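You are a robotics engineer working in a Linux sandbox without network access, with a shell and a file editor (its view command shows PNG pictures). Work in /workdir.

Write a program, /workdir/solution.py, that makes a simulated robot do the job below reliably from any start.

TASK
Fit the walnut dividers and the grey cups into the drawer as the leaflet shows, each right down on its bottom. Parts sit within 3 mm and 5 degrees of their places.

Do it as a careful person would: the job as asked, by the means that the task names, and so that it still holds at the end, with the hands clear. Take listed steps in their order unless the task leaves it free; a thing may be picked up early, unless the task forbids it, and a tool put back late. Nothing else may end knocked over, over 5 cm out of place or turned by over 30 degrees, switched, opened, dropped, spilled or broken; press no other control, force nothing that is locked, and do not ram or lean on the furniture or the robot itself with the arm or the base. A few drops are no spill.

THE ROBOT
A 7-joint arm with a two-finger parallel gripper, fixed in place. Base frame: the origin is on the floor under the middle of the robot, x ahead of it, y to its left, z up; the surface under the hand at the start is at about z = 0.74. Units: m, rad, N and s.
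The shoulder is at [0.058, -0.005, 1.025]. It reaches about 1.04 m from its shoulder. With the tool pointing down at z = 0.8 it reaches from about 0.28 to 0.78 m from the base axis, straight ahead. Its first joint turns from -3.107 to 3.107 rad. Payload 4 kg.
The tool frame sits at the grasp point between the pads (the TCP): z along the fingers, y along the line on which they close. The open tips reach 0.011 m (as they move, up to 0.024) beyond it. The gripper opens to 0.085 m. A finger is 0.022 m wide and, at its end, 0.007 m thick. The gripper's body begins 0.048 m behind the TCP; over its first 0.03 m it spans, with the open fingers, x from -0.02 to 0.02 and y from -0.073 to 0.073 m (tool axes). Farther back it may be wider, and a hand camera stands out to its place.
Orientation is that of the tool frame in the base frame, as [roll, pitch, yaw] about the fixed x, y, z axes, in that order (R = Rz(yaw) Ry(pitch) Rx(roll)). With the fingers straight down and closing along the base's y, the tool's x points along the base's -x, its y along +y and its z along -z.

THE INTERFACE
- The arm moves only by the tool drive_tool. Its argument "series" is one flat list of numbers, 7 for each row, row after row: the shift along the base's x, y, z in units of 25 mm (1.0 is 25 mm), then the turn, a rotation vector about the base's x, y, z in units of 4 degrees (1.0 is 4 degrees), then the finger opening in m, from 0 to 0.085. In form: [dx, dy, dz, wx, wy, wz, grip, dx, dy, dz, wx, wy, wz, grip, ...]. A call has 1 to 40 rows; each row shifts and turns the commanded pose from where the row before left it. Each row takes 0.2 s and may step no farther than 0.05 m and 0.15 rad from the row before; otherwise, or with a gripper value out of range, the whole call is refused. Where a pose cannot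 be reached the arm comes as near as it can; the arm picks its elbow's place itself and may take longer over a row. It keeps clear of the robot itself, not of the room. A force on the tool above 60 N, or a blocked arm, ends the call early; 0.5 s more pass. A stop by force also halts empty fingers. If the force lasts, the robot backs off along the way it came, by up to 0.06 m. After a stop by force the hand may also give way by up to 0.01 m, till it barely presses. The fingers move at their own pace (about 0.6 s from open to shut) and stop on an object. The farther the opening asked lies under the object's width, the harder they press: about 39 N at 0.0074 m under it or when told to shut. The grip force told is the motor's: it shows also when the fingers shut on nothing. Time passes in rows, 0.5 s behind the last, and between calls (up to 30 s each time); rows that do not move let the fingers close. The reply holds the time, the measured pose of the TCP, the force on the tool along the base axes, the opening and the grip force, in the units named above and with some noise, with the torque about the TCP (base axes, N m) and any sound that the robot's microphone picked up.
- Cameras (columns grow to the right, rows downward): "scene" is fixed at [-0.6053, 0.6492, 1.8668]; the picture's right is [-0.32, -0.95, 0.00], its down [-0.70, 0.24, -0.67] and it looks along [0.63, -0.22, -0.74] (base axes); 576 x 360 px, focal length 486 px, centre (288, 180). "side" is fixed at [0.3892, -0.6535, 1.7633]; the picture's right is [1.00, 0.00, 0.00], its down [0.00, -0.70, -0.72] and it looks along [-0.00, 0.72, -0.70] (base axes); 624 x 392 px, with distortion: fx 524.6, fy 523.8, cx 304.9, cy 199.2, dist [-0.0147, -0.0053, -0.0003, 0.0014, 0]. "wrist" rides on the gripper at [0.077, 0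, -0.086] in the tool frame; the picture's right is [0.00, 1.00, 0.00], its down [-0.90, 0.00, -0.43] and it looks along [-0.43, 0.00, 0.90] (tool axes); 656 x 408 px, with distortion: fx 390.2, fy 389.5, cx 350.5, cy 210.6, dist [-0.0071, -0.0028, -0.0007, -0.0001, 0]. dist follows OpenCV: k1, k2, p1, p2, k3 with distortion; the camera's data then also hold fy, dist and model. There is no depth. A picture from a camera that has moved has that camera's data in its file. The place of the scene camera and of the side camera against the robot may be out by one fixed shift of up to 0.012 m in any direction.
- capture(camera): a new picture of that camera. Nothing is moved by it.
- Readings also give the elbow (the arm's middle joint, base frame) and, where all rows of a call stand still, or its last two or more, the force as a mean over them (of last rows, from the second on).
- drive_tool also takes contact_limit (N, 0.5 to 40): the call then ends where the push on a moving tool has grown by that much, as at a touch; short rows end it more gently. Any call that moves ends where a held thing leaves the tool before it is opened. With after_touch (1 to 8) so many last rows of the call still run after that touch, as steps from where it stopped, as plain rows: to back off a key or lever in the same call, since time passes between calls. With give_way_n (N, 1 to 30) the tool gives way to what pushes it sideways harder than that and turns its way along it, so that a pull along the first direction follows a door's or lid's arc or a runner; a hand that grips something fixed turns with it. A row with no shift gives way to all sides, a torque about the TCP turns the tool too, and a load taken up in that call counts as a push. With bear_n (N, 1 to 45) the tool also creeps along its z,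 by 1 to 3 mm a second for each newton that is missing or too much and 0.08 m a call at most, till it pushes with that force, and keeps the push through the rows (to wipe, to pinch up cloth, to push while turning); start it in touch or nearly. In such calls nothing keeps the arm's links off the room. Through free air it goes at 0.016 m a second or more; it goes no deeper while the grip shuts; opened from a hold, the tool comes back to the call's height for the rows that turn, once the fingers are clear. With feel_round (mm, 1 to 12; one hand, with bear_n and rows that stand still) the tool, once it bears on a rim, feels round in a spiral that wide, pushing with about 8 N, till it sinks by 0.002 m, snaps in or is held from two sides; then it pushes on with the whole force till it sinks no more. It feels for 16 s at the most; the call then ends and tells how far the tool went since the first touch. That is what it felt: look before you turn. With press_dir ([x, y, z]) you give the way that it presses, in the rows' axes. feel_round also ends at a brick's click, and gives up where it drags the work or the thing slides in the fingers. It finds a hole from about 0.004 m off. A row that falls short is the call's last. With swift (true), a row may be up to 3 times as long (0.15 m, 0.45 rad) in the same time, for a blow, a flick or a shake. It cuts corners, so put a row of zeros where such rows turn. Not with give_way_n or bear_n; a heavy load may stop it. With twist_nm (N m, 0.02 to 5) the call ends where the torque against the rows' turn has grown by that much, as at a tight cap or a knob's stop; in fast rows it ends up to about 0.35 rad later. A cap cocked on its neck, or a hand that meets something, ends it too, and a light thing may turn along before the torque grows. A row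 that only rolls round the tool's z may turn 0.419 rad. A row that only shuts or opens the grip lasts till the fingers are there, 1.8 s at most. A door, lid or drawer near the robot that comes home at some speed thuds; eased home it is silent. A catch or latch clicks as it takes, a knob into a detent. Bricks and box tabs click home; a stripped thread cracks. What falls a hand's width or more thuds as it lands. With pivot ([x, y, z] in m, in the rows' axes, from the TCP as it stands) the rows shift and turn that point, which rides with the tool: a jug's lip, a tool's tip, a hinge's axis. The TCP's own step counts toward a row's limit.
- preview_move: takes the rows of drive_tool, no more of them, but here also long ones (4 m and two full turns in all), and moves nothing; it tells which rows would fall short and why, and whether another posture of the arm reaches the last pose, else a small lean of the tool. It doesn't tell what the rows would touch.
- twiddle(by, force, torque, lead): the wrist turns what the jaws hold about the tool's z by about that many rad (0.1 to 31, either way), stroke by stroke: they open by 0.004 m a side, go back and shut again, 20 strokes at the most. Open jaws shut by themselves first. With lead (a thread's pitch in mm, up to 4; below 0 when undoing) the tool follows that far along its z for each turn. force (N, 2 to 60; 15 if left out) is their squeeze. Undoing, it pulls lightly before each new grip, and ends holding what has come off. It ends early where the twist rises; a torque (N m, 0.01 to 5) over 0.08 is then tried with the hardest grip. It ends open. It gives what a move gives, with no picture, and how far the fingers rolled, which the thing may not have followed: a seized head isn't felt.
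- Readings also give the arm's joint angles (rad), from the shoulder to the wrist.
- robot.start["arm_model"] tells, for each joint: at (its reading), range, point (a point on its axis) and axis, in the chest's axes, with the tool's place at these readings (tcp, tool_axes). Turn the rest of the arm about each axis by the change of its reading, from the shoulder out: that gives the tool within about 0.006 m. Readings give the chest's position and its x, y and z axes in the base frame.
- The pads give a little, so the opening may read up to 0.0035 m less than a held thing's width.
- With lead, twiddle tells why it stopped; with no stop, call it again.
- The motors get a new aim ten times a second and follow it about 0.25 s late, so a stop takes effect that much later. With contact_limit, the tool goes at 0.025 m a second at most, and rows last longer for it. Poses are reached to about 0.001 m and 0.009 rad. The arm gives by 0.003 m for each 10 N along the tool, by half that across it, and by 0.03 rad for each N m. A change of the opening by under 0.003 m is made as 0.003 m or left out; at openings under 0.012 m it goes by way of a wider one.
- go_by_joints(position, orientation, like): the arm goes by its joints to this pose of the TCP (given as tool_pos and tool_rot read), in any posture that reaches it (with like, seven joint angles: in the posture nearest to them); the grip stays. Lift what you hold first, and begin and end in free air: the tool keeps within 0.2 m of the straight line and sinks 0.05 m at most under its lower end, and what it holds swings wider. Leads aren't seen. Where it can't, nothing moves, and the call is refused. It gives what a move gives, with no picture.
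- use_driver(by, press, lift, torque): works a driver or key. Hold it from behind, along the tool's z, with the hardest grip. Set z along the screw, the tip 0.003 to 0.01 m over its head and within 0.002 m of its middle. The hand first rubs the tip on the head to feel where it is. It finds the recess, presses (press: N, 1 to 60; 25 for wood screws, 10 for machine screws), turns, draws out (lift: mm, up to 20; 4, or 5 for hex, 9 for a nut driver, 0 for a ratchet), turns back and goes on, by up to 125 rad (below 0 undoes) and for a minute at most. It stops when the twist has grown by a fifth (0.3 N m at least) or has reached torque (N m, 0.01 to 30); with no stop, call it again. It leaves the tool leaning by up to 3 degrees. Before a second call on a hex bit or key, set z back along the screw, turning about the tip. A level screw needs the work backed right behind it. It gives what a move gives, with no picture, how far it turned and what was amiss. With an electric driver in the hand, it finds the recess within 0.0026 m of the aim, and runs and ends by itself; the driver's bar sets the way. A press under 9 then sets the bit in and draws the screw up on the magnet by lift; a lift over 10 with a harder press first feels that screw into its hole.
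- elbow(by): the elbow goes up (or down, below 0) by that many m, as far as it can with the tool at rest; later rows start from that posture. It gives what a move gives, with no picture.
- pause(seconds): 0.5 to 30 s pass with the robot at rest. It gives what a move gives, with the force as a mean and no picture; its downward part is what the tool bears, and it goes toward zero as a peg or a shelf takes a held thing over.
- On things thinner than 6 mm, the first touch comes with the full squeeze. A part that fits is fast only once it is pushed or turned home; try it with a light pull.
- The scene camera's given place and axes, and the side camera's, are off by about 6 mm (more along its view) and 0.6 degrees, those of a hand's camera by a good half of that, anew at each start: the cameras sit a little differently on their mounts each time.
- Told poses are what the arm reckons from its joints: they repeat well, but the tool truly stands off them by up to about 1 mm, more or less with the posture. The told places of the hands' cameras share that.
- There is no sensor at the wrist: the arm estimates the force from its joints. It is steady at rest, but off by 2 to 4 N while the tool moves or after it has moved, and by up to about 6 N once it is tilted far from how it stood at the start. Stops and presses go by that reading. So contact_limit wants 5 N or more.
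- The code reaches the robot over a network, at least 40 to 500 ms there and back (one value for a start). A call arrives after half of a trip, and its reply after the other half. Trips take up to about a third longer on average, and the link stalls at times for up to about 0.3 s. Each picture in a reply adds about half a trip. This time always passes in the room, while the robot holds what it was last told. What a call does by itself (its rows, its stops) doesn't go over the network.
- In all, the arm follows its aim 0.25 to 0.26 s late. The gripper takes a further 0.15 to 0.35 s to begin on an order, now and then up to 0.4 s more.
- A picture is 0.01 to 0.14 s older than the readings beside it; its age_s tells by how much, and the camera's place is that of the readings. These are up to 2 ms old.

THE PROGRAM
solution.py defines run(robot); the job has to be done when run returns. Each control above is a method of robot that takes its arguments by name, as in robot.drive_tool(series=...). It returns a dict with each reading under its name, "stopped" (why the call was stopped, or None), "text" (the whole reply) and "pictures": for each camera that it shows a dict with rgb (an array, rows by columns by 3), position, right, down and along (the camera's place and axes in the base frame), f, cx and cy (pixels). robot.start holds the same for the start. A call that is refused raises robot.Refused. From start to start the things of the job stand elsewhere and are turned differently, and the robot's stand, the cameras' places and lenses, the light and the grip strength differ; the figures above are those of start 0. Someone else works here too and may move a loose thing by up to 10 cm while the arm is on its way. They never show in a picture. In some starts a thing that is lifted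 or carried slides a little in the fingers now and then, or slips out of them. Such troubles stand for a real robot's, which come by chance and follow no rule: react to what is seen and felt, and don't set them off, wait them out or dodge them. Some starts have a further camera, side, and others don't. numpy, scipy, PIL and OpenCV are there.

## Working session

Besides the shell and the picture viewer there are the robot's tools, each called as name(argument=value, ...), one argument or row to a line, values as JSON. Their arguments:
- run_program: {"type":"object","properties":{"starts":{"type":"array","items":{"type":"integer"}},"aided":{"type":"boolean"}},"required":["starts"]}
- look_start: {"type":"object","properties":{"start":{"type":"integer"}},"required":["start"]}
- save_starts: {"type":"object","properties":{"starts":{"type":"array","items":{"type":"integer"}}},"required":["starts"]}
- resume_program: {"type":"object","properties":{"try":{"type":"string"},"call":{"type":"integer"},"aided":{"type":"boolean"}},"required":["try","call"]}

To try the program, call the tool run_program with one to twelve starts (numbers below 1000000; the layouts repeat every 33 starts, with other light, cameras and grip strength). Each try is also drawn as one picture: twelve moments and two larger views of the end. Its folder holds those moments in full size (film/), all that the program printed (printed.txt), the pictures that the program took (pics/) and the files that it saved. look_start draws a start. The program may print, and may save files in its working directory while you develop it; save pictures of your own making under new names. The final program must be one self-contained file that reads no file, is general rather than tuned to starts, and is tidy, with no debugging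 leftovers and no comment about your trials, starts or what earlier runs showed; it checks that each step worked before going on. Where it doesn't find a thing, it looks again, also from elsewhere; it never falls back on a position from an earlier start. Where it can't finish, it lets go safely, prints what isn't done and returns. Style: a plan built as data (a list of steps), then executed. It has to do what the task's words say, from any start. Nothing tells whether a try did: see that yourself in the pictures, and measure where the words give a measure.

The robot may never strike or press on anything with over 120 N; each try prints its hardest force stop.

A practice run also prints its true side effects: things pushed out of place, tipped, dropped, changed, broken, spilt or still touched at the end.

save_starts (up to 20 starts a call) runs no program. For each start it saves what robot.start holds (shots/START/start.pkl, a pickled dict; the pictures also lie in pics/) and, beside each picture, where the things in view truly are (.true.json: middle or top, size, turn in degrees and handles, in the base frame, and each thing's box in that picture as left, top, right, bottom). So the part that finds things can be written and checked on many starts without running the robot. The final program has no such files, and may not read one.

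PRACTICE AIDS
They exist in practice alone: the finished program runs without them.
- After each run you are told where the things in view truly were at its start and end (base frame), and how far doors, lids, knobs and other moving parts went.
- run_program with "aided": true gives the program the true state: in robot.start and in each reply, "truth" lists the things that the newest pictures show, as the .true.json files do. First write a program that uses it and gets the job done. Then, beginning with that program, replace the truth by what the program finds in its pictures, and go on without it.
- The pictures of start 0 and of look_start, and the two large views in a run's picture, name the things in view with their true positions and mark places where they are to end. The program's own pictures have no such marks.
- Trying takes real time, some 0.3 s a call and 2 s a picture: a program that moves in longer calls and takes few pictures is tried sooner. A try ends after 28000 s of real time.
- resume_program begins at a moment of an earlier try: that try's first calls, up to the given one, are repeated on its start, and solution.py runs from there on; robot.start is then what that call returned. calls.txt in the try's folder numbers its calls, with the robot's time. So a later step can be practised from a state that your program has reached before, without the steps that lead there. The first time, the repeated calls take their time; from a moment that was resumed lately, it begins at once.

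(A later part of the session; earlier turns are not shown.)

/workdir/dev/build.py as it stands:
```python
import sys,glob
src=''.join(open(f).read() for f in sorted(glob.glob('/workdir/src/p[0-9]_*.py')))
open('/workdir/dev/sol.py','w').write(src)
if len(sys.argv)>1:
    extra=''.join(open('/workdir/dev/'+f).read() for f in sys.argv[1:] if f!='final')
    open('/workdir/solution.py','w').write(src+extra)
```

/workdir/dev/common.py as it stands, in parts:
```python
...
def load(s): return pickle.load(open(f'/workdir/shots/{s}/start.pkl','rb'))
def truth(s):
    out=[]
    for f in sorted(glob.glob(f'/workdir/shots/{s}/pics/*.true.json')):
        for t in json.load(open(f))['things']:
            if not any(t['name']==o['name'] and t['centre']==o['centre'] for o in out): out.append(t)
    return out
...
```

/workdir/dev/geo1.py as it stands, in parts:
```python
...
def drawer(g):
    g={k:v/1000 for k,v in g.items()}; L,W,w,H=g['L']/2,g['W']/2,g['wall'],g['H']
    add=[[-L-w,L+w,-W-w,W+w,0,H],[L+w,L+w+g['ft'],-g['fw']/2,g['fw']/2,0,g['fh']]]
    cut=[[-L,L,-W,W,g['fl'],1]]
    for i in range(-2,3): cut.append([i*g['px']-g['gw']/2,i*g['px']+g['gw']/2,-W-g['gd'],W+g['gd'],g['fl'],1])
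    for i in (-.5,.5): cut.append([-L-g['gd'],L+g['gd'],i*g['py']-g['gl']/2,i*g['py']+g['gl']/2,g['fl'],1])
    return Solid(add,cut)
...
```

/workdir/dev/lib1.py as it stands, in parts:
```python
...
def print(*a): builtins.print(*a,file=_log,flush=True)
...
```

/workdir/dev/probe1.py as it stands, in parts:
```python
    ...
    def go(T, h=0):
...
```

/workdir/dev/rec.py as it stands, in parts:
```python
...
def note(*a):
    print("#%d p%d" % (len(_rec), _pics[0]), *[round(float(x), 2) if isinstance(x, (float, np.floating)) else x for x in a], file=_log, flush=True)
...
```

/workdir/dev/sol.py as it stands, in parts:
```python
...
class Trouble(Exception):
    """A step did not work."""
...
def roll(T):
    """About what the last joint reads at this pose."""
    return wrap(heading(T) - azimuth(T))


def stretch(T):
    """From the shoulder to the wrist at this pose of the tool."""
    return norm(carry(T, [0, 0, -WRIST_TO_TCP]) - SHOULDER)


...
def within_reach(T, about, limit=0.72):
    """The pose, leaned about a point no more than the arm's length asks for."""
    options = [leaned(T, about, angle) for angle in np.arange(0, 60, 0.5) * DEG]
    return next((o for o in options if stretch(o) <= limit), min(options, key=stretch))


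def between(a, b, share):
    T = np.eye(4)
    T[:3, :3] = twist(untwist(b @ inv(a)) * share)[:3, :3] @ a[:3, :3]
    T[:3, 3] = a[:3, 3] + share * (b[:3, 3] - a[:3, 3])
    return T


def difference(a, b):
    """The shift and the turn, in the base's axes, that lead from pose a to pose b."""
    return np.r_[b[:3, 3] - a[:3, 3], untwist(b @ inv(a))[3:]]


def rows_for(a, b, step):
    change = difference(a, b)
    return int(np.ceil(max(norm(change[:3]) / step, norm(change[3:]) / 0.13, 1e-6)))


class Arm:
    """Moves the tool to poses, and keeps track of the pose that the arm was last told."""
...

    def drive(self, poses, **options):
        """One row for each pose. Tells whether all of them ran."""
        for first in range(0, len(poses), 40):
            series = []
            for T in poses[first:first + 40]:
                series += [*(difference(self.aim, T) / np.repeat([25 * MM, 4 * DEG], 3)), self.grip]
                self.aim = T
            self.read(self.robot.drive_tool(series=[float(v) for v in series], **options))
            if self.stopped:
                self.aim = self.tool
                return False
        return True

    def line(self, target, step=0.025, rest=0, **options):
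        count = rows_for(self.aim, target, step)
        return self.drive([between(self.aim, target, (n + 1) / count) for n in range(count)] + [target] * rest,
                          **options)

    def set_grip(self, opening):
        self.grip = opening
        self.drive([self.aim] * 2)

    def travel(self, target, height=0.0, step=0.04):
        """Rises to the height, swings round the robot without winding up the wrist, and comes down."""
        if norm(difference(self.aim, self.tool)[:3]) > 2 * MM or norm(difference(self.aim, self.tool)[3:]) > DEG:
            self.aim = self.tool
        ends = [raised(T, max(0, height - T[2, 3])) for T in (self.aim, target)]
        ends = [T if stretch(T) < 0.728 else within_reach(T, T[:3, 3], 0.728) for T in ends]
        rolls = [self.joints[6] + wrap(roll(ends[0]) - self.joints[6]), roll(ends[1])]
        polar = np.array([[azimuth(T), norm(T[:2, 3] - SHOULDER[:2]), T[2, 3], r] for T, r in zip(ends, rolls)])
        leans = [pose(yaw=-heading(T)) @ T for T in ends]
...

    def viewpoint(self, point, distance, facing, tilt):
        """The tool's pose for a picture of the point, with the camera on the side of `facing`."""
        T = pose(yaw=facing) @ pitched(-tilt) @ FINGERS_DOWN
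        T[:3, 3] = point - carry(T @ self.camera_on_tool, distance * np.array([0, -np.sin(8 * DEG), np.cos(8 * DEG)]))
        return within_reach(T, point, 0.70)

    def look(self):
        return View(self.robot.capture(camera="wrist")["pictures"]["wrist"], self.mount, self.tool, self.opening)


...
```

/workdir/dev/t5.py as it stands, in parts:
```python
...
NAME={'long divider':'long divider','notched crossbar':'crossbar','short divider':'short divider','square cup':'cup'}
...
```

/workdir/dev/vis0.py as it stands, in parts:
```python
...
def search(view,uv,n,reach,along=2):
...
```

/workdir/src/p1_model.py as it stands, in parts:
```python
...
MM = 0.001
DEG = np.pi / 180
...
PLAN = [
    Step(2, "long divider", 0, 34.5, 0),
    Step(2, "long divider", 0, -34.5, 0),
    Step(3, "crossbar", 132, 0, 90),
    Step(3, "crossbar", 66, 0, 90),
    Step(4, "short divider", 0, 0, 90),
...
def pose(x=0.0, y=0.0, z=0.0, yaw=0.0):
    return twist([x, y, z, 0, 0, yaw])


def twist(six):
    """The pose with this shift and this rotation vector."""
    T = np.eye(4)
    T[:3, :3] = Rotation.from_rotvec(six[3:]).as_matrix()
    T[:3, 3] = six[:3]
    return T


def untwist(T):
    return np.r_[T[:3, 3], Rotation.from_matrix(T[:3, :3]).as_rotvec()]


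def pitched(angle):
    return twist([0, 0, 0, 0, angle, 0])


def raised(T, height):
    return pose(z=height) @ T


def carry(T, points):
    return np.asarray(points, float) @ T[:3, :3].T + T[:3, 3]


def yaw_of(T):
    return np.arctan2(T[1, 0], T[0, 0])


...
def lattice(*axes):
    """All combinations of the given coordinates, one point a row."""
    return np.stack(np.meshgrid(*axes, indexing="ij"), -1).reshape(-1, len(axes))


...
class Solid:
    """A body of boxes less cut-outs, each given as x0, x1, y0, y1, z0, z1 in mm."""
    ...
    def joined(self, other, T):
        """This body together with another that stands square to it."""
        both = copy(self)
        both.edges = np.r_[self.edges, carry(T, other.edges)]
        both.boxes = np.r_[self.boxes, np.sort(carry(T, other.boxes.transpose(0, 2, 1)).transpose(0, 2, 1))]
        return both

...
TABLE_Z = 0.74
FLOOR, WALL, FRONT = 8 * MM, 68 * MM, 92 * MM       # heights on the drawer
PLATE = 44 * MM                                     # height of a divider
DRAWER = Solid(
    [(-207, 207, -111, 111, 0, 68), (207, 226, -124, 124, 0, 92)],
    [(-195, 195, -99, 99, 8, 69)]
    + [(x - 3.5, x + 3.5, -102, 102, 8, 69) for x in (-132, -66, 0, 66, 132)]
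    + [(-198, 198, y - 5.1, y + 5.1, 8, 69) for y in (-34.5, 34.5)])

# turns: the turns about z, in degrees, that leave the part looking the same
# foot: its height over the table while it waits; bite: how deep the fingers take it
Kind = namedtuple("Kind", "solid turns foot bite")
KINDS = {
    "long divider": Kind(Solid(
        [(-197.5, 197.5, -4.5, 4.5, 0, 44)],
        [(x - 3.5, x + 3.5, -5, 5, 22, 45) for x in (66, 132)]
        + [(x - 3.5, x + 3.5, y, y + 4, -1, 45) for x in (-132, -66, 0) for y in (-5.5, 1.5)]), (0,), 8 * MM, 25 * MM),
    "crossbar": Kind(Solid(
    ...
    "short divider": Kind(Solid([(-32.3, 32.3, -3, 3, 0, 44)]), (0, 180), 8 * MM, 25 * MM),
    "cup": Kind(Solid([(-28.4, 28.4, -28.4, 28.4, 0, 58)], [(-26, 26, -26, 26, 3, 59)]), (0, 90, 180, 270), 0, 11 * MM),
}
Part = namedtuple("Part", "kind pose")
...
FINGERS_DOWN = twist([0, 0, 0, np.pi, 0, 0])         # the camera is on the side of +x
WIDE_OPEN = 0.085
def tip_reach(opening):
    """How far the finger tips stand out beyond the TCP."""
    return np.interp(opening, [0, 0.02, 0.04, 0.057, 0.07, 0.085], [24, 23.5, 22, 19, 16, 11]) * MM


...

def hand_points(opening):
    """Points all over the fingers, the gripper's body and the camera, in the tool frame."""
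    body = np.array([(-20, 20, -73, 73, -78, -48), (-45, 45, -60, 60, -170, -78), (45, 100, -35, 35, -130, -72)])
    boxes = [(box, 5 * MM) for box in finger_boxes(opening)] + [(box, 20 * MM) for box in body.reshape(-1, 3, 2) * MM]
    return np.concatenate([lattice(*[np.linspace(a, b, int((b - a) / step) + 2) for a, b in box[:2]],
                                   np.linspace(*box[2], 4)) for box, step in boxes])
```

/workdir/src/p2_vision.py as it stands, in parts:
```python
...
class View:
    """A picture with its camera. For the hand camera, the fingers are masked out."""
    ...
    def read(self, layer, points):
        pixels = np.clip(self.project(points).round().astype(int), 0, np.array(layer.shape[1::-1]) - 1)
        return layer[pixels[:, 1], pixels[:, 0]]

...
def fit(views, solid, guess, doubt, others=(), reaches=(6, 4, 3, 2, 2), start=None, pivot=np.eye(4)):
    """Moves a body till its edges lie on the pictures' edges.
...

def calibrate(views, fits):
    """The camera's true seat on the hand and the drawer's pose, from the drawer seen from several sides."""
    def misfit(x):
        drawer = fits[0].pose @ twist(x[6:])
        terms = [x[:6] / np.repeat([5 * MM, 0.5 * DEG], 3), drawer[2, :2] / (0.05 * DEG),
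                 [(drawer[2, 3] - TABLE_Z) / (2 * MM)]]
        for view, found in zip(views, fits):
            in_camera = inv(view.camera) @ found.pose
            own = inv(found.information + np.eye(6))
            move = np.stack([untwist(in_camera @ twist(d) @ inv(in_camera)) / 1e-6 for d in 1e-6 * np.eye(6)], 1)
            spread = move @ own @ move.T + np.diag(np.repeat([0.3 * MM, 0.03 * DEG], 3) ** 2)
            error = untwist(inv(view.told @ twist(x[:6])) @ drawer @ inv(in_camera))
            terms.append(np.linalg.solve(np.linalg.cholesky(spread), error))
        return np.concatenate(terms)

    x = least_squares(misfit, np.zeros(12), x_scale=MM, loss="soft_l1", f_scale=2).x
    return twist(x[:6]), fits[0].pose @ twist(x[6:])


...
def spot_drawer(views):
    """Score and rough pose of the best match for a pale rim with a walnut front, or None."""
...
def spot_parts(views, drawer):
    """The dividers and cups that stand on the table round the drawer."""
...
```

```bash
cd /workdir/src; python3 - <<'E'
s=open('p1_model.py').read()
a=s.index("DRAWER = Solid("); b=s.index("# turns:")
s=s[:a]+'''DRAWER = Solid(
    [(-206.7, 206.7, -110.8, 110.8, 0, 68), (206.7, 225.4, -123.1, 123.1, 0, 91.9)],
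    [(-195.1, 195.1, -99.1, 99.1, 8.3, 69)]
    + [(x - 3.7, x + 3.7, -101.9, 101.9, 8.3, 69) for x in (-132, -66, 0, 66, 132)]
    + [(-198.2, 198.2, y - 5.3, y + 5.3, 8.3, 69) for y in (-34.5, 34.5)])

'''+s[b:]
open('p1_model.py','w').write(s)

s=open('p2_vision.py').read()
s=s.replace('''def calibrate(views, fits):''','''def search(views, solid, guess, doubt, others=(), span=6 * MM, pivot=np.eye(4)):
    """The best of several fits that start from places round the guess."""
    trials = [fit(views, solid, guess, doubt, others, (7, 5, 3), guess @ pose(x, y), pivot)
              for x, y in lattice((0, -span, span), (0, -span, span))]
    return fit(views, solid, guess, doubt, others, (3, 2, 2), max(trials, key=lambda f: f.match).pose, pivot)


def calibrate(views, fits):''')
s=s.replace("[(drawer[2, 3] - TABLE_Z) / (2 * MM)]]","[(drawer[2, 3] - TABLE_Z) / (0.7 * MM)]]")
open('p2_vision.py','w').write(s)

s=open('p3_arm.py').read()
a=s.index("    def drive("); b=s.index("    def line(")
s=s[:a]+'''    def drive(self, poses, **options):
        """One row for each pose. Tells whether all of them ran."""
        swings = 0
        while poses:
            series = []
            for T in poses[:40]:
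                series += [*(difference(self.aim, T) / np.repeat([25 * MM, 4 * DEG], 3)), self.grip]
                self.aim = T
            self.read(self.robot.drive_tool(series=[float(v) for v in series], **options))
            if not self.stopped:
                poses = poses[40:]
                continue
            self.aim = self.tool
            if "robot's body" not in self.stopped or swings == 4:
                return False
            swings += 1
            self.move_elbow(-0.04 if self.joints[2] * self.joints[0] < 0 else 0.1)
            poses = poses[np.argmin([norm(difference(self.aim, T) * [1, 1, 1, 0.3, 0.3, 0.3]) for T in poses]):]
            poses = self.rows_to(poses[0], 0.02) + poses[1:]
        return True

    def move_elbow(self, by):
        self.read(self.robot.elbow(by=by))
        self.aim = self.tool

    def rows_to(self, target, step):
        count = rows_for(self.aim, target, step)
        return [between(self.aim, target, (n + 1) / count) for n in range(count)]

'''+s[b:]
s=s.replace('''        count = rows_for(self.aim, target, step)
        return self.drive([between(self.aim, target, (n + 1) / count) for n in range(count)] + [target] * rest,
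                          **options)
''','''        return self.drive(self.rows_to(target, step) + [target] * rest, **options)
''')
s=s.replace('''    def viewpoint(self, point, distance, facing, tilt):
        """The tool's pose for a picture of the point, with the camera on the side of `facing`."""
        T = pose(yaw=facing) @ pitched(-tilt) @ FINGERS_DOWN
''','''    def viewpoint(self, point, distance, like):
        """The tool's pose, turned like the given one, for a picture of the point."""
        T = like.copy()
''')
open('p3_arm.py','w').write(s)
E
cat > p4_job.py <<'E'


# -------------------------------------------------------------------------- choosing a grasp

Grasp = namedtuple("Grasp", "part tool turn")       # turn: of the part in its place, degrees


def seat_of(step, turn=0):
    return pose(step.x * MM, step.y * MM, FLOOR, (step.turn + turn) * DEG)


def jaws(kind):
    """The openings for going round a part, holding it and letting it go."""
    width = np.ptp(KINDS[kind].solid.bounds[1])
    return (width + 0.02, width - 0.003, width + 0.006) if kind == "cup" else (0.026, 0.0, 0.016)


def grip_on(kind, side, tilt):
    """The tool's pose in the part's frame, with the camera toward one side and tilted up on it."""
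    solid, bite = KINDS[kind].solid, KINDS[kind].bite
    tips = solid.bounds[2, 1] - bite + 11 * MM * abs(np.sin(tilt))
    return (pose(z=tips, yaw=side * DEG) @ pitched(-tilt) @ FINGERS_DOWN
            @ pose(z=-tip_reach(np.ptp(solid.bounds[1]))))


def clearance(tool, opening, bodies):
    points = carry(tool, hand_points(opening))
    return min([solid.distance(carry(inv(T), points)) for solid, T in bodies
                if solid.distance(carry(inv(T), tool[None, :3, 3])) < 0.15], default=1.0)


def choose_grasp(step, parts, drawer, filled, among):
    """The most upright grasp, on one of the parts, that has reach and room at both of its places."""
    kind, options = KINDS[step.kind], []
    for part in among:
        for side in (0, 90, 180, 270) if step.kind == "cup" else (0, 180):
            for tilt in np.arange(-50, 51, 2) * DEG:
                grip = grip_on(step.kind, side, tilt)
                tool = part.pose @ grip
                short = max(0, stretch(raised(tool, 20 * MM)) - 0.724)
                if short > 25 * MM or abs(roll(tool)) > 150 * DEG:
                    continue
                for turn in kind.turns:
                    placed = drawer @ seat_of(step, turn) @ grip
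                    if 0.3 < stretch(placed) and stretch(raised(placed, 0.1)) < 0.724 and abs(roll(placed)) < 150 * DEG:
                        cost = (abs(tilt) + max(0, -tilt) + short / (1 * MM) * 3 * DEG + 0.2 * stretch(tool)
                                + 0.03 * (abs(roll(tool)) + abs(roll(placed))))
                        options.append((cost, part, tool, turn, placed))
    wide, _, free = jaws(step.kind)
    for _, part, tool, turn, placed in sorted(options, key=lambda option: option[0]):
        bodies = [(filled, drawer)] + [(KINDS[p.kind].solid, p.pose) for p in parts if p is not part]
        if clearance(placed, free, [(filled, drawer)]) > 2 * MM and clearance(tool, wide, bodies) > 2.5 * MM:
            return Grasp(part, tool, turn)
    raise Trouble(f"no {step.kind} is within reach")


# ----------------------------------------------------------------------------------- the job

STRAIGHT_DOWN = 17 * DEG    # the tool's tilt at which the camera looks straight down
CARRY = 0.91                # a height of the TCP at which a held part clears the drawer


class Job:
    def __init__(self, robot):
        self.robot, self.arm = robot, Arm(robot)
        self.drawer, self.filled, self.parts = None, DRAWER, []

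    def look_at(self, frame, x, y, distance, facing=90, tilt=STRAIGHT_DOWN):
        """A picture of the point x, y of a frame on the table."""
        like = pose(yaw=yaw_of(frame) + facing * DEG) @ pitched(-tilt) @ FINGERS_DOWN
        self.arm.travel(self.arm.viewpoint(carry(frame, [x, y, 0.05]), distance, like), CARRY)
        return self.arm.look()

    def find_drawer(self):
        rough = spot_drawer([View(self.robot.start["pictures"]["scene"])])[1]
        view = self.look_at(rough, 0, 0, 0.42)
        rough = spot_drawer([view])[1]
        first = fit([view], DRAWER, rough, (10, 10, 5, 0.5, 0.5, 3), reaches=(10, 8, 6, 4, 3, 2))
        views, fits = [view], [first]
        for x, y, facing in [(0.1, 0, 90), (0.1, 0, 180), (-0.1, 0, 90), (-0.1, 0, 0)]:
            views.append(self.look_at(first.pose, x, y, 0.24, facing, 0))
            fits.append(search(views[-1:], DRAWER, first.pose, (8, 8, 5, 0.5, 0.5, 1), span=8 * MM))
            if abs(self.arm.joints[2]) > 0.4:
                self.arm.move_elbow(0.2)
        self.arm.mount, self.drawer = calibrate(views, fits)
        note("calib", [(round(float(f.match), 2), f.count) for f in fits], untwist(self.arm.mount) / MM, untwist(self.drawer) / MM)

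    def survey(self):
        spots = [(-0.28, -0.06), (-0.45, -0.06), (-0.45, 0.18), (-0.3, 0.18), (-0.08, 0.18), (0.16, 0.18),
                 (0.38, 0.18), (0.42, -0.06), (0.26, -0.06)]
        self.parts = spot_parts([self.look_at(self.drawer, x, y, 0.40) for x, y in spots], self.drawer)
        note("survey", [(p.kind[:2], *(carry(inv(self.drawer), p.pose[:3, 3])[:2] / MM).round().astype(int).tolist()) for p in self.parts])

    def bodies(self, without=None):
        return [(self.filled, self.drawer)] + [(KINDS[p.kind].solid, p.pose) for p in self.parts if p is not without]

    def pick(self, step):
        arm, solid = self.arm, KINDS[step.kind].solid
        self.parts = [Part(p.kind, p.pose @ pose(yaw=np.pi * (p.kind == "long divider" and (inv(self.drawer) @ p.pose)[0, 0] < 0))) for p in self.parts]
        grasp = choose_grasp(step, self.parts, self.drawer, self.filled, [p for p in self.parts if p.kind == step.kind])
        part = grasp.part
        arm.grip = WIDE_OPEN
        distance = 0.16 + 0.4 * np.ptp(solid.bounds[0])
        arm.travel(arm.viewpoint(carry(part.pose, [0, 0, solid.bounds[2, 1]]), distance, grasp.tool), CARRY)
        view = arm.look()
        found = search([view], solid, part.pose, (5, 5, 0.5, 0.5, 0.5, 4), self.bodies(part), span=4 * MM)
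        note(step, "tilt", np.degrees(np.arccos(-grasp.tool[2, 2])), "roll", roll(grasp.tool) / DEG, "seen", found.match, found.count, untwist(inv(part.pose) @ found.pose) / np.repeat([MM, DEG], 3), np.array(arm.joints))
        self.parts = [p for p in self.parts if p is not part]
        tool = found.pose @ inv(part.pose) @ grasp.tool
        tips = carry(tool, [0, 0, 0.02])
        wide, tight, _ = jaws(step.kind)
        arm.grip = wide
        arm.travel(within_reach(raised(tool, 40 * MM), tips + [0, 0, 0.04], 0.73))
        ok = arm.line(within_reach(tool, tips, 0.73), 0.005, rest=1, contact_limit=12)
        note("down", ok, difference(tool, arm.tool) / np.repeat([MM, DEG], 3), arm.force)
        arm.set_grip(tight)
        note("shut", arm.opening / MM, difference(tool, arm.tool) / np.repeat([MM, DEG], 3), arm.force, _rec[-1][2]["grasp_force"])
        held = inv(arm.tool) @ found.pose
        arm.drive([within_reach(raised(tool, h), tips + [0, 0, h], 0.73) for h in np.array([2, 5, 10, 16, 24, 36, 50, 60]) * MM])
        note("up", arm.opening / MM, arm.force)
        ideal = inv(grasp.tool) @ part.pose
        off = untwist(inv(ideal) @ held)
        keep = [0, 1, 1, 1, 0, 0] if step.kind == "cup" and abs(ideal[1, 0]) > 0.5 else [1, 0, 1, 0, 1, 0]
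        return ideal @ twist(off * keep), grasp.turn

    def insert(self, step, held, turn):
        arm, solid = self.arm, KINDS[step.kind].solid
        seat = seat_of(step, turn)
        U = np.repeat([MM, DEG], 3)
        rim = WALL if step.kind != "short divider" or step.y else FLOOR + PLATE
        lift = rim - FLOOR + 5 * MM
        arm.travel(raised(self.drawer @ seat, lift) @ inv(held), CARRY)
        view = arm.look()
        inhand = fit([view], solid, arm.tool @ held, (3, 1.5, 3, 0.3, 4, 0.4), reaches=(10, 7, 5, 3, 2, 2), pivot=inv(held) @ pose(z=0.012) @ pose() @ np.diag([1., 1, 1, 1]) @ (lambda R: np.block([[R, np.zeros((3, 1))], [np.zeros((1, 3)), np.ones((1, 1))]]))(held[:3, :3]))
        there = fit([view], self.filled, self.drawer, (2, 2, 1, 0.15, 0.15, 0.4), [(solid, inhand.pose)], pivot=pose(*seat[:2, 3], WALL))
        note("hand", inhand.match, inhand.count, untwist(inv(arm.tool @ held) @ inhand.pose) / U, "drawer", there.match, there.count, untwist(inv(self.drawer @ seat) @ there.pose @ seat) / U)
        held = inv(arm.tool) @ inhand.pose
        goal = there.pose @ seat
        error = lambda: untwist(inv(goal) @ arm.tool @ held) / U
        target = raised(goal, lift) @ inv(held)
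        for _ in range(3):
            arm.line(target, rest=1)
            e = error()
            note("settle", e - [0, 0, lift / MM, 0, 0, 0])
            if max(abs(e[0]), abs(e[1]) + abs(e[5]) * DEG * solid.bounds[0, 1] / MM) < 0.5:
                break
            d = difference(arm.tool, raised(goal, lift) @ inv(held)) * 0.7
            target = pose(*d[:3]) @ target
            target[:3, :3] = twist(d)[:3, :3] @ target[:3, :3]
        depth = lift
        for attempt in range(4):
            ok = arm.line(raised(arm.aim, -min(depth, 8 * MM)), 0.001, rest=1, contact_limit=6)
            note("enter", ok, error(), arm.force, arm.torque)
            if ok:
                ok = arm.line(raised(arm.aim, -error()[2] * MM - 1.5 * MM), 0.002, rest=1, contact_limit=8)
                note("lower", ok, error(), arm.force, arm.torque)
            depth = error()[2] * MM
            if depth < 1.5 * MM:
                break
            arm.drive([arm.aim] * 2, bear_n=8, feel_round=3, press_dir=[0, 0, -1])
            arm.aim = arm.tool
            note("feel", error(), arm.force, arm.torque, _rec[-1][2]["text"].split("\n")[-2:])
            depth = error()[2] * MM
            if depth < 1.5 * MM:
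                break
        arm.set_grip(jaws(step.kind)[2])
        note("open", error(), arm.force)
        arm.line(raised(arm.aim, 0.06))
        self.filled = self.filled.joined(solid, seat)


def run(robot):
    job = Job(robot)
    job.find_drawer()
    job.survey()
    for step in PLAN:
        job.insert(step, *job.pick(step))
    job.arm.grip = WIDE_OPEN
    job.look_at(job.drawer, 0, 0, 0.36)
E
cd ../dev; python3 build.py rec.py; cat > t7.py <<'E'
from t5 import *
import sol
for s in range(33):
    tr=truth(s); d=[t for t in tr if 'drawer' in t['name'] and 'grooved' in t['name']]
    if not d:
        D=spot_drawer([View(load(s)['pictures']['scene'])])[1]
    else: D=pose(*d[0]['centre'][:2],.74,d[0]['yaw']*DEG)@pose(-.0095)
    parts=[Part(NAME[t['name']],pose(*t['centre'][:2],t['foot_top_z'][0],(t['yaw']+(90 if t['size'][0]<.01 else 0))*DEG)) for t in tr if t['name'] in NAME]
    filled=DRAWER; out=[]; t0=time.time(); n=len(parts)
    for st in PLAN:
        among=[p for p in parts if p.kind==st.kind]
        if not among: out.append('--'); continue
        try:
            g=choose_grasp(st,parts,D,filled,among); parts=[p for p in parts if p is not g.part]
            out.append('%d%s'%(round(np.degrees(np.arcsin(g.tool[2,0]))),'*' if stretch(raised(g.tool,.02))>.724 else ''))
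        except Trouble: out.append('XX')
        filled=filled.joined(KINDS[st.kind].solid,seat_of(st))
    print(s,n,' '.join(out),'%.1f'%(time.time()-t0))
E
timeout 550 python3 t7.py
```

```text
0 13 0 0 0 0 0 0 0 0 0 -2 0 0 0 1.4
1 13 0 0 0 0 0 0 0 0 2 6 0 0 16 1.2
2 13 0 0 0 0 0 0 -2 4 12 24 0 0 0 1.5
3 13 0 0 0 0 0 0 0 0 0 2 0 4 22 1.2
4 13 0 0 0 0 0 0 0 0 0 0 0 0 0 1.4
5 13 0 0 0 0 0 0 0 0 0 26 0 0 4 2.1
6 13 0 0 0 0 0 0 0 0 0 0 0 0 12 1.3
7 13 0 0 0 0 0 0 8 10 12 16 0 0 0 2.2
8 13 0 0 0 0 0 0 0 0 4 XX 0 0 0 2.4
9 13 0 0 0 0 0 0 -2 0 0 0 0 0 0 1.6
10 13 0 0 0 0 0 0 0 0 0 0 0 8 38 1.0
11 13 0 0 0 0 0 0 0 0 0 0 0 0 22 1.5
12 13 0 0 0 0 0 0 0 0 0 XX 0 0 18 2.5
13 13 0 0 0 0 0 0 0 0 0 0 0 0 0 1.5
14 13 0 0 0 0 0 0 0 0 0 0 0 0 12 1.2
15 13 0 0 0 0 0 0 0 0 0 0 0 0 30 1.2
16 13 0 0 0 0 0 0 0 0 0 XX 4 22 32 1.2
17 13 0 0 0 0 0 0 0 0 0 0 0 12 32 1.2
18 13 0 0 0 0 0 0 0 0 0 0 0 0 2 1.4
19 13 0 12* 0 0 0 0 0 0 0 0 0 6 28 0.9
20 13 0 0 0 0 0 0 0 0 0 0 0 0 6* 1.4
21 13 0 0 0 0 0 0 0 0 0 XX 0 0 40 1.8
22 13 0 0 0 0 0 0 0 0 0 20 0 16 20 1.7
23 13 0 0 0 0 0 0 0 0 12 XX 0 4 22 1.7
24 13 0 0 0 0 0 0 0 0 0 0 0 0 18 1.1
25 13 0 0 0 0 0 0 0 0 0 0 0 0 14 1.3
26 13 0 0 0 0 0 0 0 0 0 0 0 0 12 1.3
27 13 0 0 0 0 0 0 0 0 0 XX 0 0 0 1.6
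28 13 0 0 0 0 0 0 0 0 0* 2 0 0 20 1.0
29 13 0 0 0 0 0 0 0 0 0 0 4 20 36 1.0
30 13 0 0 0 0 0 0 0 0 0 XX 0 0 14 1.6
31 13 0 0 0 0 0 0 -2 0 0 XX 0 0 0 2.0
32 13 0 14* 0 0 0 0 0 0 0 0 0 14 28 1.2
```

```bash
cd /workdir/src; python3 - <<'E'
s=open('p1_model.py').read()
a=s.index("def hand_points")
s=s[:a]+'''def hand_points(opening):
    """Points all over the outside of the fingers, the gripper's body and the camera, in the tool frame."""
    y, z = opening / 2 / MM, tip_reach(opening) / MM
    side = np.array([(11, y, z), (11, y + 7, z), (11, y + 8, z - 20), (13, y + 14, z - 37), (14, y + 29, z - 45),
                     (14, 58 + 0.35 * y, z - 82), (38, 62 + 0.25 * y, -100), (45, 45, -170)])
    side = np.concatenate([np.linspace(a, b, 6, endpoint=False) for a, b in zip(side, side[1:])])
    fingers = (side * lattice((-1, 0, 1), (-1, 1), (1,))[:, None]).reshape(-1, 3)
    palm = lattice((-20, 20), (-y - 10, 0, y + 10), (z - 42, z - 60))
    camera = lattice((45, 70, 100), (-35, 0, 35), (-72, -130))
    return np.r_[fingers, palm, camera] * MM
'''
s=s.replace('''# foot: its height over the table while it waits; bite: how deep the fingers take it
Kind = namedtuple("Kind", "solid turns foot bite")''','''# foot: its height over the table while it waits; bites: how deep the fingers may take it, in mm, best first
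Kind = namedtuple("Kind", "solid turns foot bites")''')
s=s.replace("(0,), 8 * MM, 25 * MM)","(0,), 8 * MM, (25, 18))").replace("8 * MM, 25 * MM)","8 * MM, (25, 18, 13, 9))").replace("0, 11 * MM)","0, (11,))")
open('p1_model.py','w').write(s)
s=open('p4_job.py').read()
a=s.index("def jaws"); b=s.index("def clearance")
s=s[:a]+'''def jaws(kind):
    """The openings for going round a part, holding it and letting it go."""
    width = np.ptp(KINDS[kind].solid.bounds[1])
    return (width + 0.016, width - 0.003, width + 0.006) if kind == "cup" else (width + 0.012, 0.0, width + 0.008)


def grip_on(kind, side, tilt, bite):
    """The tool's pose in the part's frame, with the camera toward one side and tilted up on it."""
    solid = KINDS[kind].solid
    tips = solid.bounds[2, 1] - bite * MM + 11 * MM * abs(np.sin(tilt))
    return (pose(z=tips, yaw=side * DEG) @ pitched(-tilt) @ FINGERS_DOWN
            @ pose(z=-tip_reach(np.ptp(solid.bounds[1]))))


'''+s[b:]
s=s.replace('''            for tilt in np.arange(-50, 51, 2) * DEG:
                grip = grip_on(step.kind, side, tilt)''','''            for tilt, bite in lattice(np.arange(-20, 51, 2) * DEG, kind.bites):
                grip = grip_on(step.kind, side, tilt, bite)''')
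s=s.replace("+ 0.03 * (abs(roll(tool)) + abs(roll(placed))))","+ 0.03 * (abs(roll(tool)) + abs(roll(placed))) + 0.2 * DEG * (25 - bite) ** 1.5)")
open('p4_job.py','w').write(s)
E
cd ../dev; python3 build.py rec.py; python3 - <<'E'
s=open('t7.py').read()
s=s.replace("""            out.append('%d%s'%(""","""            b=44-(carry(inv(g.part.pose)@g.tool,[0,0,.0238])[2]/MM-11*abs(g.tool[2,0])); dist=DRAWER.distance(carry(inv(D)@g.part.pose,[[0,0,.04]]))/MM
            out.append(('b%d(%d):'%(round(b),dist) if st.kind!='cup' and b<24 else '')+'%d%s'%(""")
s=s.replace("out.append('XX')","out.append('XX%d'%(DRAWER.distance(carry(inv(D)@among[0].pose,[[0,0,.04]]))/MM))")
open('t7.py','w').write(s)
E
timeout 550 python3 t7.py | grep -e b -e X -e '\*'
```

```text
5 13 0 0 0 0 0 0 0 0 0 b18(44):8 0 0 4 2.6
7 13 0 0 0 0 0 0 b18(52):0 8 10 12 0 0 0 2.2
8 13 0 0 0 0 0 0 0 0 b18(52):0 4 0 0 0 2.4
16 13 0 0 0 0 0 0 0 0 0 b9(43):0 4 22 32 1.7
19 13 0 12* 0 0 0 0 0 0 0 0 0 6 28 1.7
20 13 0 0 0 0 0 0 0 0 0 0 0 0 6* 1.9
21 13 0 0 0 0 0 0 0 0 0 b13(49):0 0 0 40 1.9
22 13 0 0 0 0 0 0 0 0 0 b18(48):0 0 16 20 2.4
23 13 0 0 0 0 0 0 0 0 10 XX21 0 4 22 2.1
27 13 0 0 0 0 0 0 0 0 0 b9(45):0 0 0 0 1.8
28 13 0 0 0 0 0 0 0 0 0* 2 0 0 20 1.7
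30 13 0 0 0 0 0 0 0 0 0 XX40 0 0 14 2.1
31 13 0 0 0 0 0 0 -2 0 0 b9(44):0 0 0 0 2.1
32 13 0 14* 0 0 0 0 0 0 0 0 0 14 28 2.1
```

```bash
cd /workdir/src; sed -i 's/(width + 0.012, 0.0, width + 0.008)/(width + 0.008, 0.0, width + 0.008)/' p4_job.py; cd ../dev; python3 build.py rec.py; timeout 550 python3 t7.py | grep -e b -e X -e '\*'
```

```text
5 13 0 0 0 0 0 0 0 0 0 b13(44):0 0 0 4 2.2
7 13 0 0 0 0 0 0 b18(52):0 8 10 12 0 0 0 1.8
16 13 0 0 0 0 0 0 0 0 0 b13(43):0 4 22 32 1.6
19 13 0 12* 0 0 0 0 0 0 0 0 0 6 28 1.7
20 13 0 0 0 0 0 0 0 0 0 0 0 0 6* 1.9
21 13 0 0 0 0 0 0 0 0 0 b18(49):0 0 0 40 2.0
22 13 0 0 0 0 0 0 0 0 0 b18(48):0 0 16 20 2.5
23 13 0 0 0 0 0 0 0 0 10 XX21 0 4 22 2.2
27 13 0 0 0 0 0 0 0 0 0 b13(45):0 0 0 0 1.8
28 13 0 0 0 0 0 0 0 0 0* 2 0 0 20 1.6
30 13 0 0 0 0 0 0 0 0 0 XX40 0 0 14 2.1
31 13 0 0 0 0 0 0 -2 0 0 b18(44):8 0 0 0 2.1
32 13 0 14* 0 0 0 0 0 0 0 0 0 14 28 2.1
```

run_program(
  starts=[4],
)

```text
start 4: the program ran to its end; ended at 723 s after 249 calls; force stops 2, the hardest at 75 N; side effects: tidy stop rest0 on the floor; tidy stop0 on the floor; tidy stop1 on the floor; picture: runs/012_start4/film.png
truly, at the start (base frame, m): long divider middle [0.601, 0.073, 0.77], turned -95.0 degrees; long divider middle [0.641, 0.07, 0.77], turned -95.0 degrees; notched crossbar middle [0.475, 0.348, 0.77], turned -96.0 degrees; notched crossbar middle [0.47, 0.307, 0.77], turned -96.0 degrees; short divider middle [0.381, -0.248, 0.77], turned -98.0 degrees; short divider middle [0.374, -0.293, 0.77], turned -98.0 degrees; short divider middle [0.368, -0.337, 0.77], turned -98.0 degrees; short divider middle [0.534, -0.247, 0.77], turned -125.0 degrees; short divider middle [0.508, -0.283, 0.77], turned -125.0 degrees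; short divider middle [0.481, -0.32, 0.77], turned -125.0 degrees; square cup middle [0.29, 0.34, 0.769], turned 12.0 degrees; square cup middle [0.475, 0.419, 0.769], turned 97.0 degrees; square cup middle [0.683, 0.335, 0.769], turned 71.0 degrees; grooved drawer middle [0.415, 0.045, 0.786], turned -90.0 degrees; wide slotted block middle [0.508, -0.283, 0.751], turned -125.0 degrees; wide slotted block middle [0.374, -0.293, 0.751], turned -98.0 degrees
truly, at the end (base frame, m): long divider middle [0.454, -0.359, 0.799], turned -142.0 degrees; long divider middle [0.701, 0.039, 0.77], turned -94.0 degrees; notched crossbar middle [0.475, 0.348, 0.77], turned -96.0 degrees; notched crossbar middle [0.47, 0.307, 0.77], turned -96.0 degrees; short divider middle [0.025, -0.485, 0.003], turned 87.0 degrees; short divider middle [0.03, -0.37, 0.003], turned -155.0 degrees; short divider middle [0.118, -0.145, 0.049], turned -147.0 degrees; short divider middle [0.416, -0.524, 0.77], turned -68.0 degrees; short divider middle [0.433, -0.567, 0.77], turned -68.0 degrees; short divider middle [0.45, -0.608, 0.77], turned -68.0 degrees; square cup middle [0.336, -0.036, 0.769], turned -11.0 degrees; square cup middle [0.486, -0.043, 0.769], turned 90.0 degrees; square cup middle [0.38, -0.103, 0.768], turned -117.0 degrees; narrow slotted block middle [0.473, 0.327, 0.751], turned -96.0 degrees; long slotted block middle [0.681, 0.039, 0.751], turned -4.0 degrees
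```

```bash
cd /workdir/runs/012_start4; head -40 log.txt | cut -c1-330; tail -1 log.txt
```

```text
#13 p5 calib [(0.95, 1080), (0.89, 862), (0.92, 887), (0.94, 685), (0.92, 728)] [ 4.74 -0.22  0.03 -1.18 -2.42  6.6 ] [  414.63    54.88   739.87    -0.74    -0.2  -1571.36]
#31 p14 survey [('cr', -293, 60), ('cr', -253, 56), ('lo', -18, 186), ('lo', -15, 225), ('sh', 301, 119), ('sh', 304, -33), ('sh', 338, 93), ('sh', 348, -41), ('sh', 372, 68), ('sh', 392, -46), ('cu', -365, 60), ('cu', -286, -122), ('cu', -280, 268)]
#33 p15 Step(panel=2, kind='long divider', x=0, y=34.5, turn=0) tilt 0.04 roll 77.68 seen 0.0 0 [ 0.  0.  0. -0. -0. -0.] [ 0.38 -0.66 -0.63  2.4  -0.4   1.22  0.2 ]
#35 p15 down True [ 0.41  0.42  0.63 -0.22  0.32 -0.32] [0.2 0.6 1.2]
#36 p15 shut 9.3 [ 0.61  0.22  0.03 -0.22  0.32 -0.26] [0.1 0.1 0.2] 29.7
#37 p15 up 8.7 [ 0.9  0.2 -2.2]
#39 p16 hand 0.87 234 [ 1.63 -1.12 -0.34 -0.26 -1.19  0.01] drawer 0.92 899 [-0.02 -0.47 -0.05  0.05  0.29 -0.02]
#40 p16 settle [-0.19  1.23  0.41 -0.2  -0.4   0.07]
#41 p16 settle [-0.79 -0.01  0.31 -0.38  0.    0.07]
#42 p16 settle [ 0.17 -0.21 -0.4   0.03  0.18 -0.45]
#43 p16 enter True [-0.44  0.33 57.    0.09  0.23 -0.45] [0.7 0.8 1.1] [-0.08  0.23  0.1 ]
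#44 p16   !! drive_tool stopped in row 12: the force on the tool changed by as much as was asked; the commanded pose now lies on the row's line, as far along as the tool got []
#44 p16 lower False [ 0.71 -0.06 40.4  -0.03  0.41 -0.34] [0.1 0.3 0.1] [-0.05  0.1  -0.07]
#45 p16   !! drive_tool stopped in row 2: it sank and bears again, or is held from two sides; the commanded pose is now the measured one []
#45 p16 feel [-0.24 -0.87 36.39  1.29 -0.17  0.04] [ 1.1  0.9 -0.9] [-0.08  0.33  0.06] ['chest axes: [[1.0, 0.0, 0.0], [0.0, 1.0, 0.0], [0.0, 0.0, 1.0]]', 'stopped in row 2: it sank and bears again, or is held from two sides; the commanded pose is now the measured one']
#46 p16   !! drive_tool stopped in row 8: the force on the tool changed by as much as was asked; the commanded pose now lies on the row's line, as far along as the tool got []
#46 p16 enter False [-0.1  -0.77 32.49  1.29 -0.05 -0.07] [ 0.3  0.7 -1.2] [-0.08  0.11  0.05]
#47 p16   !! drive_tool stopped in row 2: it sank and bears again, or is held from two sides; the commanded pose is now the measured one []
#47 p16 feel [ 0.9  -3.   27.11  1.92 -0.68 -0.07] [ 1.   2.5 -1. ] [-0.03  0.17 -0.11] ['chest axes: [[1.0, 0.0, 0.0], [0.0, 1.0, -0.0001], [0.0, 0.0001, 1.0]]', 'stopped in row 2: it sank and bears again, or is held from two sides; the commanded pose is now the measured one']
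#48 p16   !! drive_tool stopped in row 4: the force on the tool changed by as much as was asked; the commanded pose now lies on the row's line, as far along as the tool got []
#48 p16 enter False [ 0.86 -2.6  26.81  1.92 -0.63 -0.19] [ 0.5  0.6 -0.3] [ 0.01  0.13 -0.02]
#49 p16   !! drive_tool stopped in row 2: it sank and bears again, or is held from two sides; the commanded pose is now the measured one []
#49 p16 feel [ 0.22 -4.45 25.93  2.09 -1.36  0.46] [0.7 1.5 0.7] [-0.12  0.21 -0.24] ['chest axes: [[1.0, 0.0, 0.0], [0.0, 1.0, 0.0], [0.0, 0.0, 1.0]]', 'stopped in row 2: it sank and bears again, or is held from two sides; the commanded pose is now the measured one']
#50 p16   !! drive_tool stopped in row 4: the force on the tool changed by as much as was asked; the commanded pose now lies on the row's line, as far along as the tool got []
#50 p16 enter False [ 0.22 -4.12 25.53  2.15 -1.36  0.34] [0.6 1.7 0.7] [-0.09  0.26 -0.25]
#51 p16   !! drive_tool stopped in row 2: it sank and bears again, or is held from two sides; the commanded pose is now the measured one []
#51 p16 feel [ 0.17 -3.4  24.72  2.44 -0.9   0.44] [0.7 1.5 0.1] [-0.13  0.31 -0.2 ] ['chest axes: [[1.0, 0.0, 0.0], [0.0, 1.0, 0.0], [0.0, 0.0, 1.0]]', 'stopped in row 2: it sank and bears again, or is held from two sides; the commanded pose is now the measured one']
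#52 p16 open [ 0.17 -3.4  24.72  2.44 -0.9   0.44] [ 0.8  0.8 -0.1]
#54 p16   !! drive_tool stopped in row 15: the arm was blocked (arm near the robot's body); the commanded pose is now the measured one []
#57 p17 Step(panel=2, kind='long divider', x=0, y=-34.5, turn=0) tilt 0.04 roll 78.72 seen 0.0 0 [ 0. -0.  0. -0. -0.  0.] [ 0.04 -0.26 -1.36  2.38 -0.32  0.84  0.37]
#59 p17   !! drive_tool stopped in row 4: the force on the tool changed by as much as was asked; the commanded pose now lies on the row's line, as far along as the tool got []
#59 p17 down False [ 0.28 -1.09 41.75 -0.08  0.02 -0.23] [-0.3  1.3  0. ]
#60 p17 shut 0.0 [-0.72 -0.49 41.55 -0.08  0.02 -0.11] [-0.2  0.6  0.4] 24.0
#61 p17 up 0.0 [ 1.7  0.3 -1.1]
#63 p18 hand 0.27 164 [-0.74  0.44 -0.03  0.11  1.4   0.02] drawer 0.13 1076 [ 0.36 -0.06 -0.37  0.04  0.15  0.21]
#64 p18 settle [-0.97 -0.77  0.33  0.19  0.05  0.03]
#65 p18 settle [-0.07 -0.08 -0.87  0.19  0.04 -0.03]
#66 p18 enter True [ 0.05 -0.07 56.23  0.13  0.04 -0.03] [0.5 0.5 1. ] [-0.04  0.14 -0.13]
#67 p18 lower True [0.16 0.   0.33 0.19 0.05 0.03] [0.2 0.2 4.1] [-0.12  0.16  0.12]
#68 p18 open [ 0.06 -0.4   0.03  0.19  0.05  0.03] [-0.9  0.1  2.9]
#249 p41 real 676.22 cpu 13.21
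```

View /workdir/runs/012_start4/film.png

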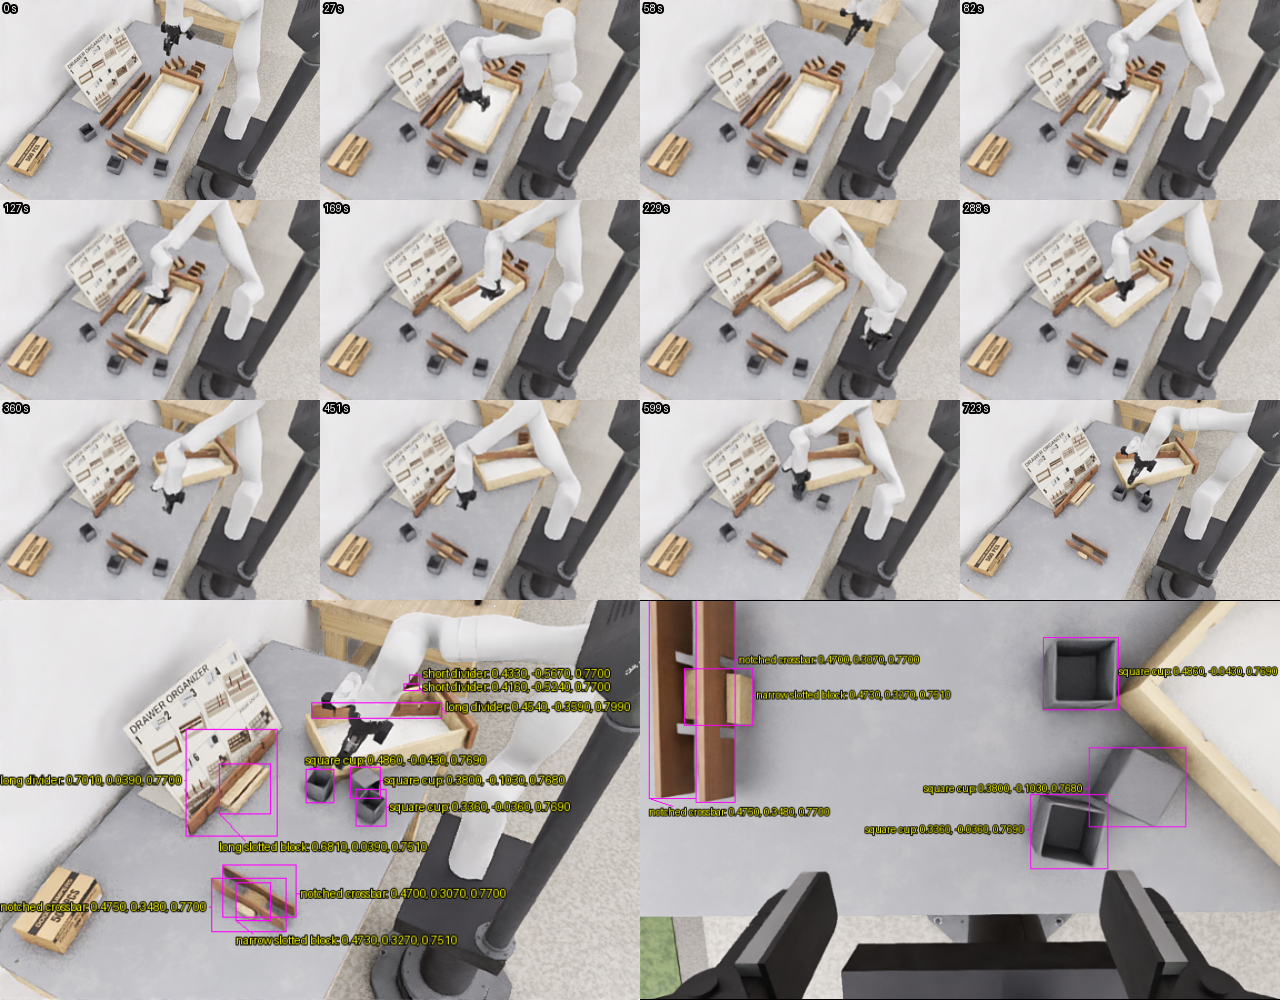

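```bash
cd /workdir; sed -i 's/        T = like.copy()/        T = pose(*-like[:3, 3]) @ like/' src/p3_arm.py; for r in 005 006 007; do echo == $r; wc -l runs/${r}_start4/printed.txt; done; sed -n '/^def run/,$p' runs/007_start4/solution.py | head -50; head -70 runs/007_start4/printed.txt | cut -c1-130
```

```text
== 005
48 runs/005_start4/printed.txt
== 006
0 runs/006_start4/printed.txt
== 007
0 runs/007_start4/printed.txt
def run(robot):
    a=Arm(robot); rng=np.random.default_rng(0)
    a.go([0.45,0.0,0.95],down(np.pi/2)); a.go([0.45,0.0,0.95],down(np.pi))
    p0,Rr=a.pos,a.rot; c=np.zeros(6); D=[]
    def st(tag,d,n=1,still=0,**kw):
        d=np.array(d,float); c[:]+=d*n
        r=a.rows([list(d[:3]/25)+list(d[3:]/4)+[a.g]]*n+[[0]*6+[a.g]]*still,**kw)
        D.append((tag,c.copy(),np.r_[(a.pos-p0)*1000,np.degrees(Rot.from_matrix(a.rot@Rr.T).as_rotvec())],r['t']))
    for i in range(40): st('x',[.2,0,0,0,0,0])
    for i in range(40): st('y',[0,.2,0,0,0,0])
    for i in range(30): st('z',[0,0,-.3,0,0,0])
    for i in range(30): st('w',[0,0,0,0,0,.1])
    for i in range(8): st('ud',[0,0,5,0,0,0]); st('ud',[0,0,-5,0,0,0])
    for i in range(8): st('ww',[0,0,0,0,0,-2]); st('ww',[0,0,0,0,0,2])
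    for i in range(15): st('w2',[0,0,0,0,0,-2]); st('w2',[0,0,0,0,0,2.05])
    for i in range(15): st('cl',[0,0,-1,0,0,0],contact_limit=6)
    for i in range(10): st('gw',[0,0.2,0,0,0,.1],give_way_n=5)
    for i in range(30): st('r',np.r_[rng.normal(0,2,3),0,0,0])
    pickle.dump(D,open('D.pkl','wb'))
```

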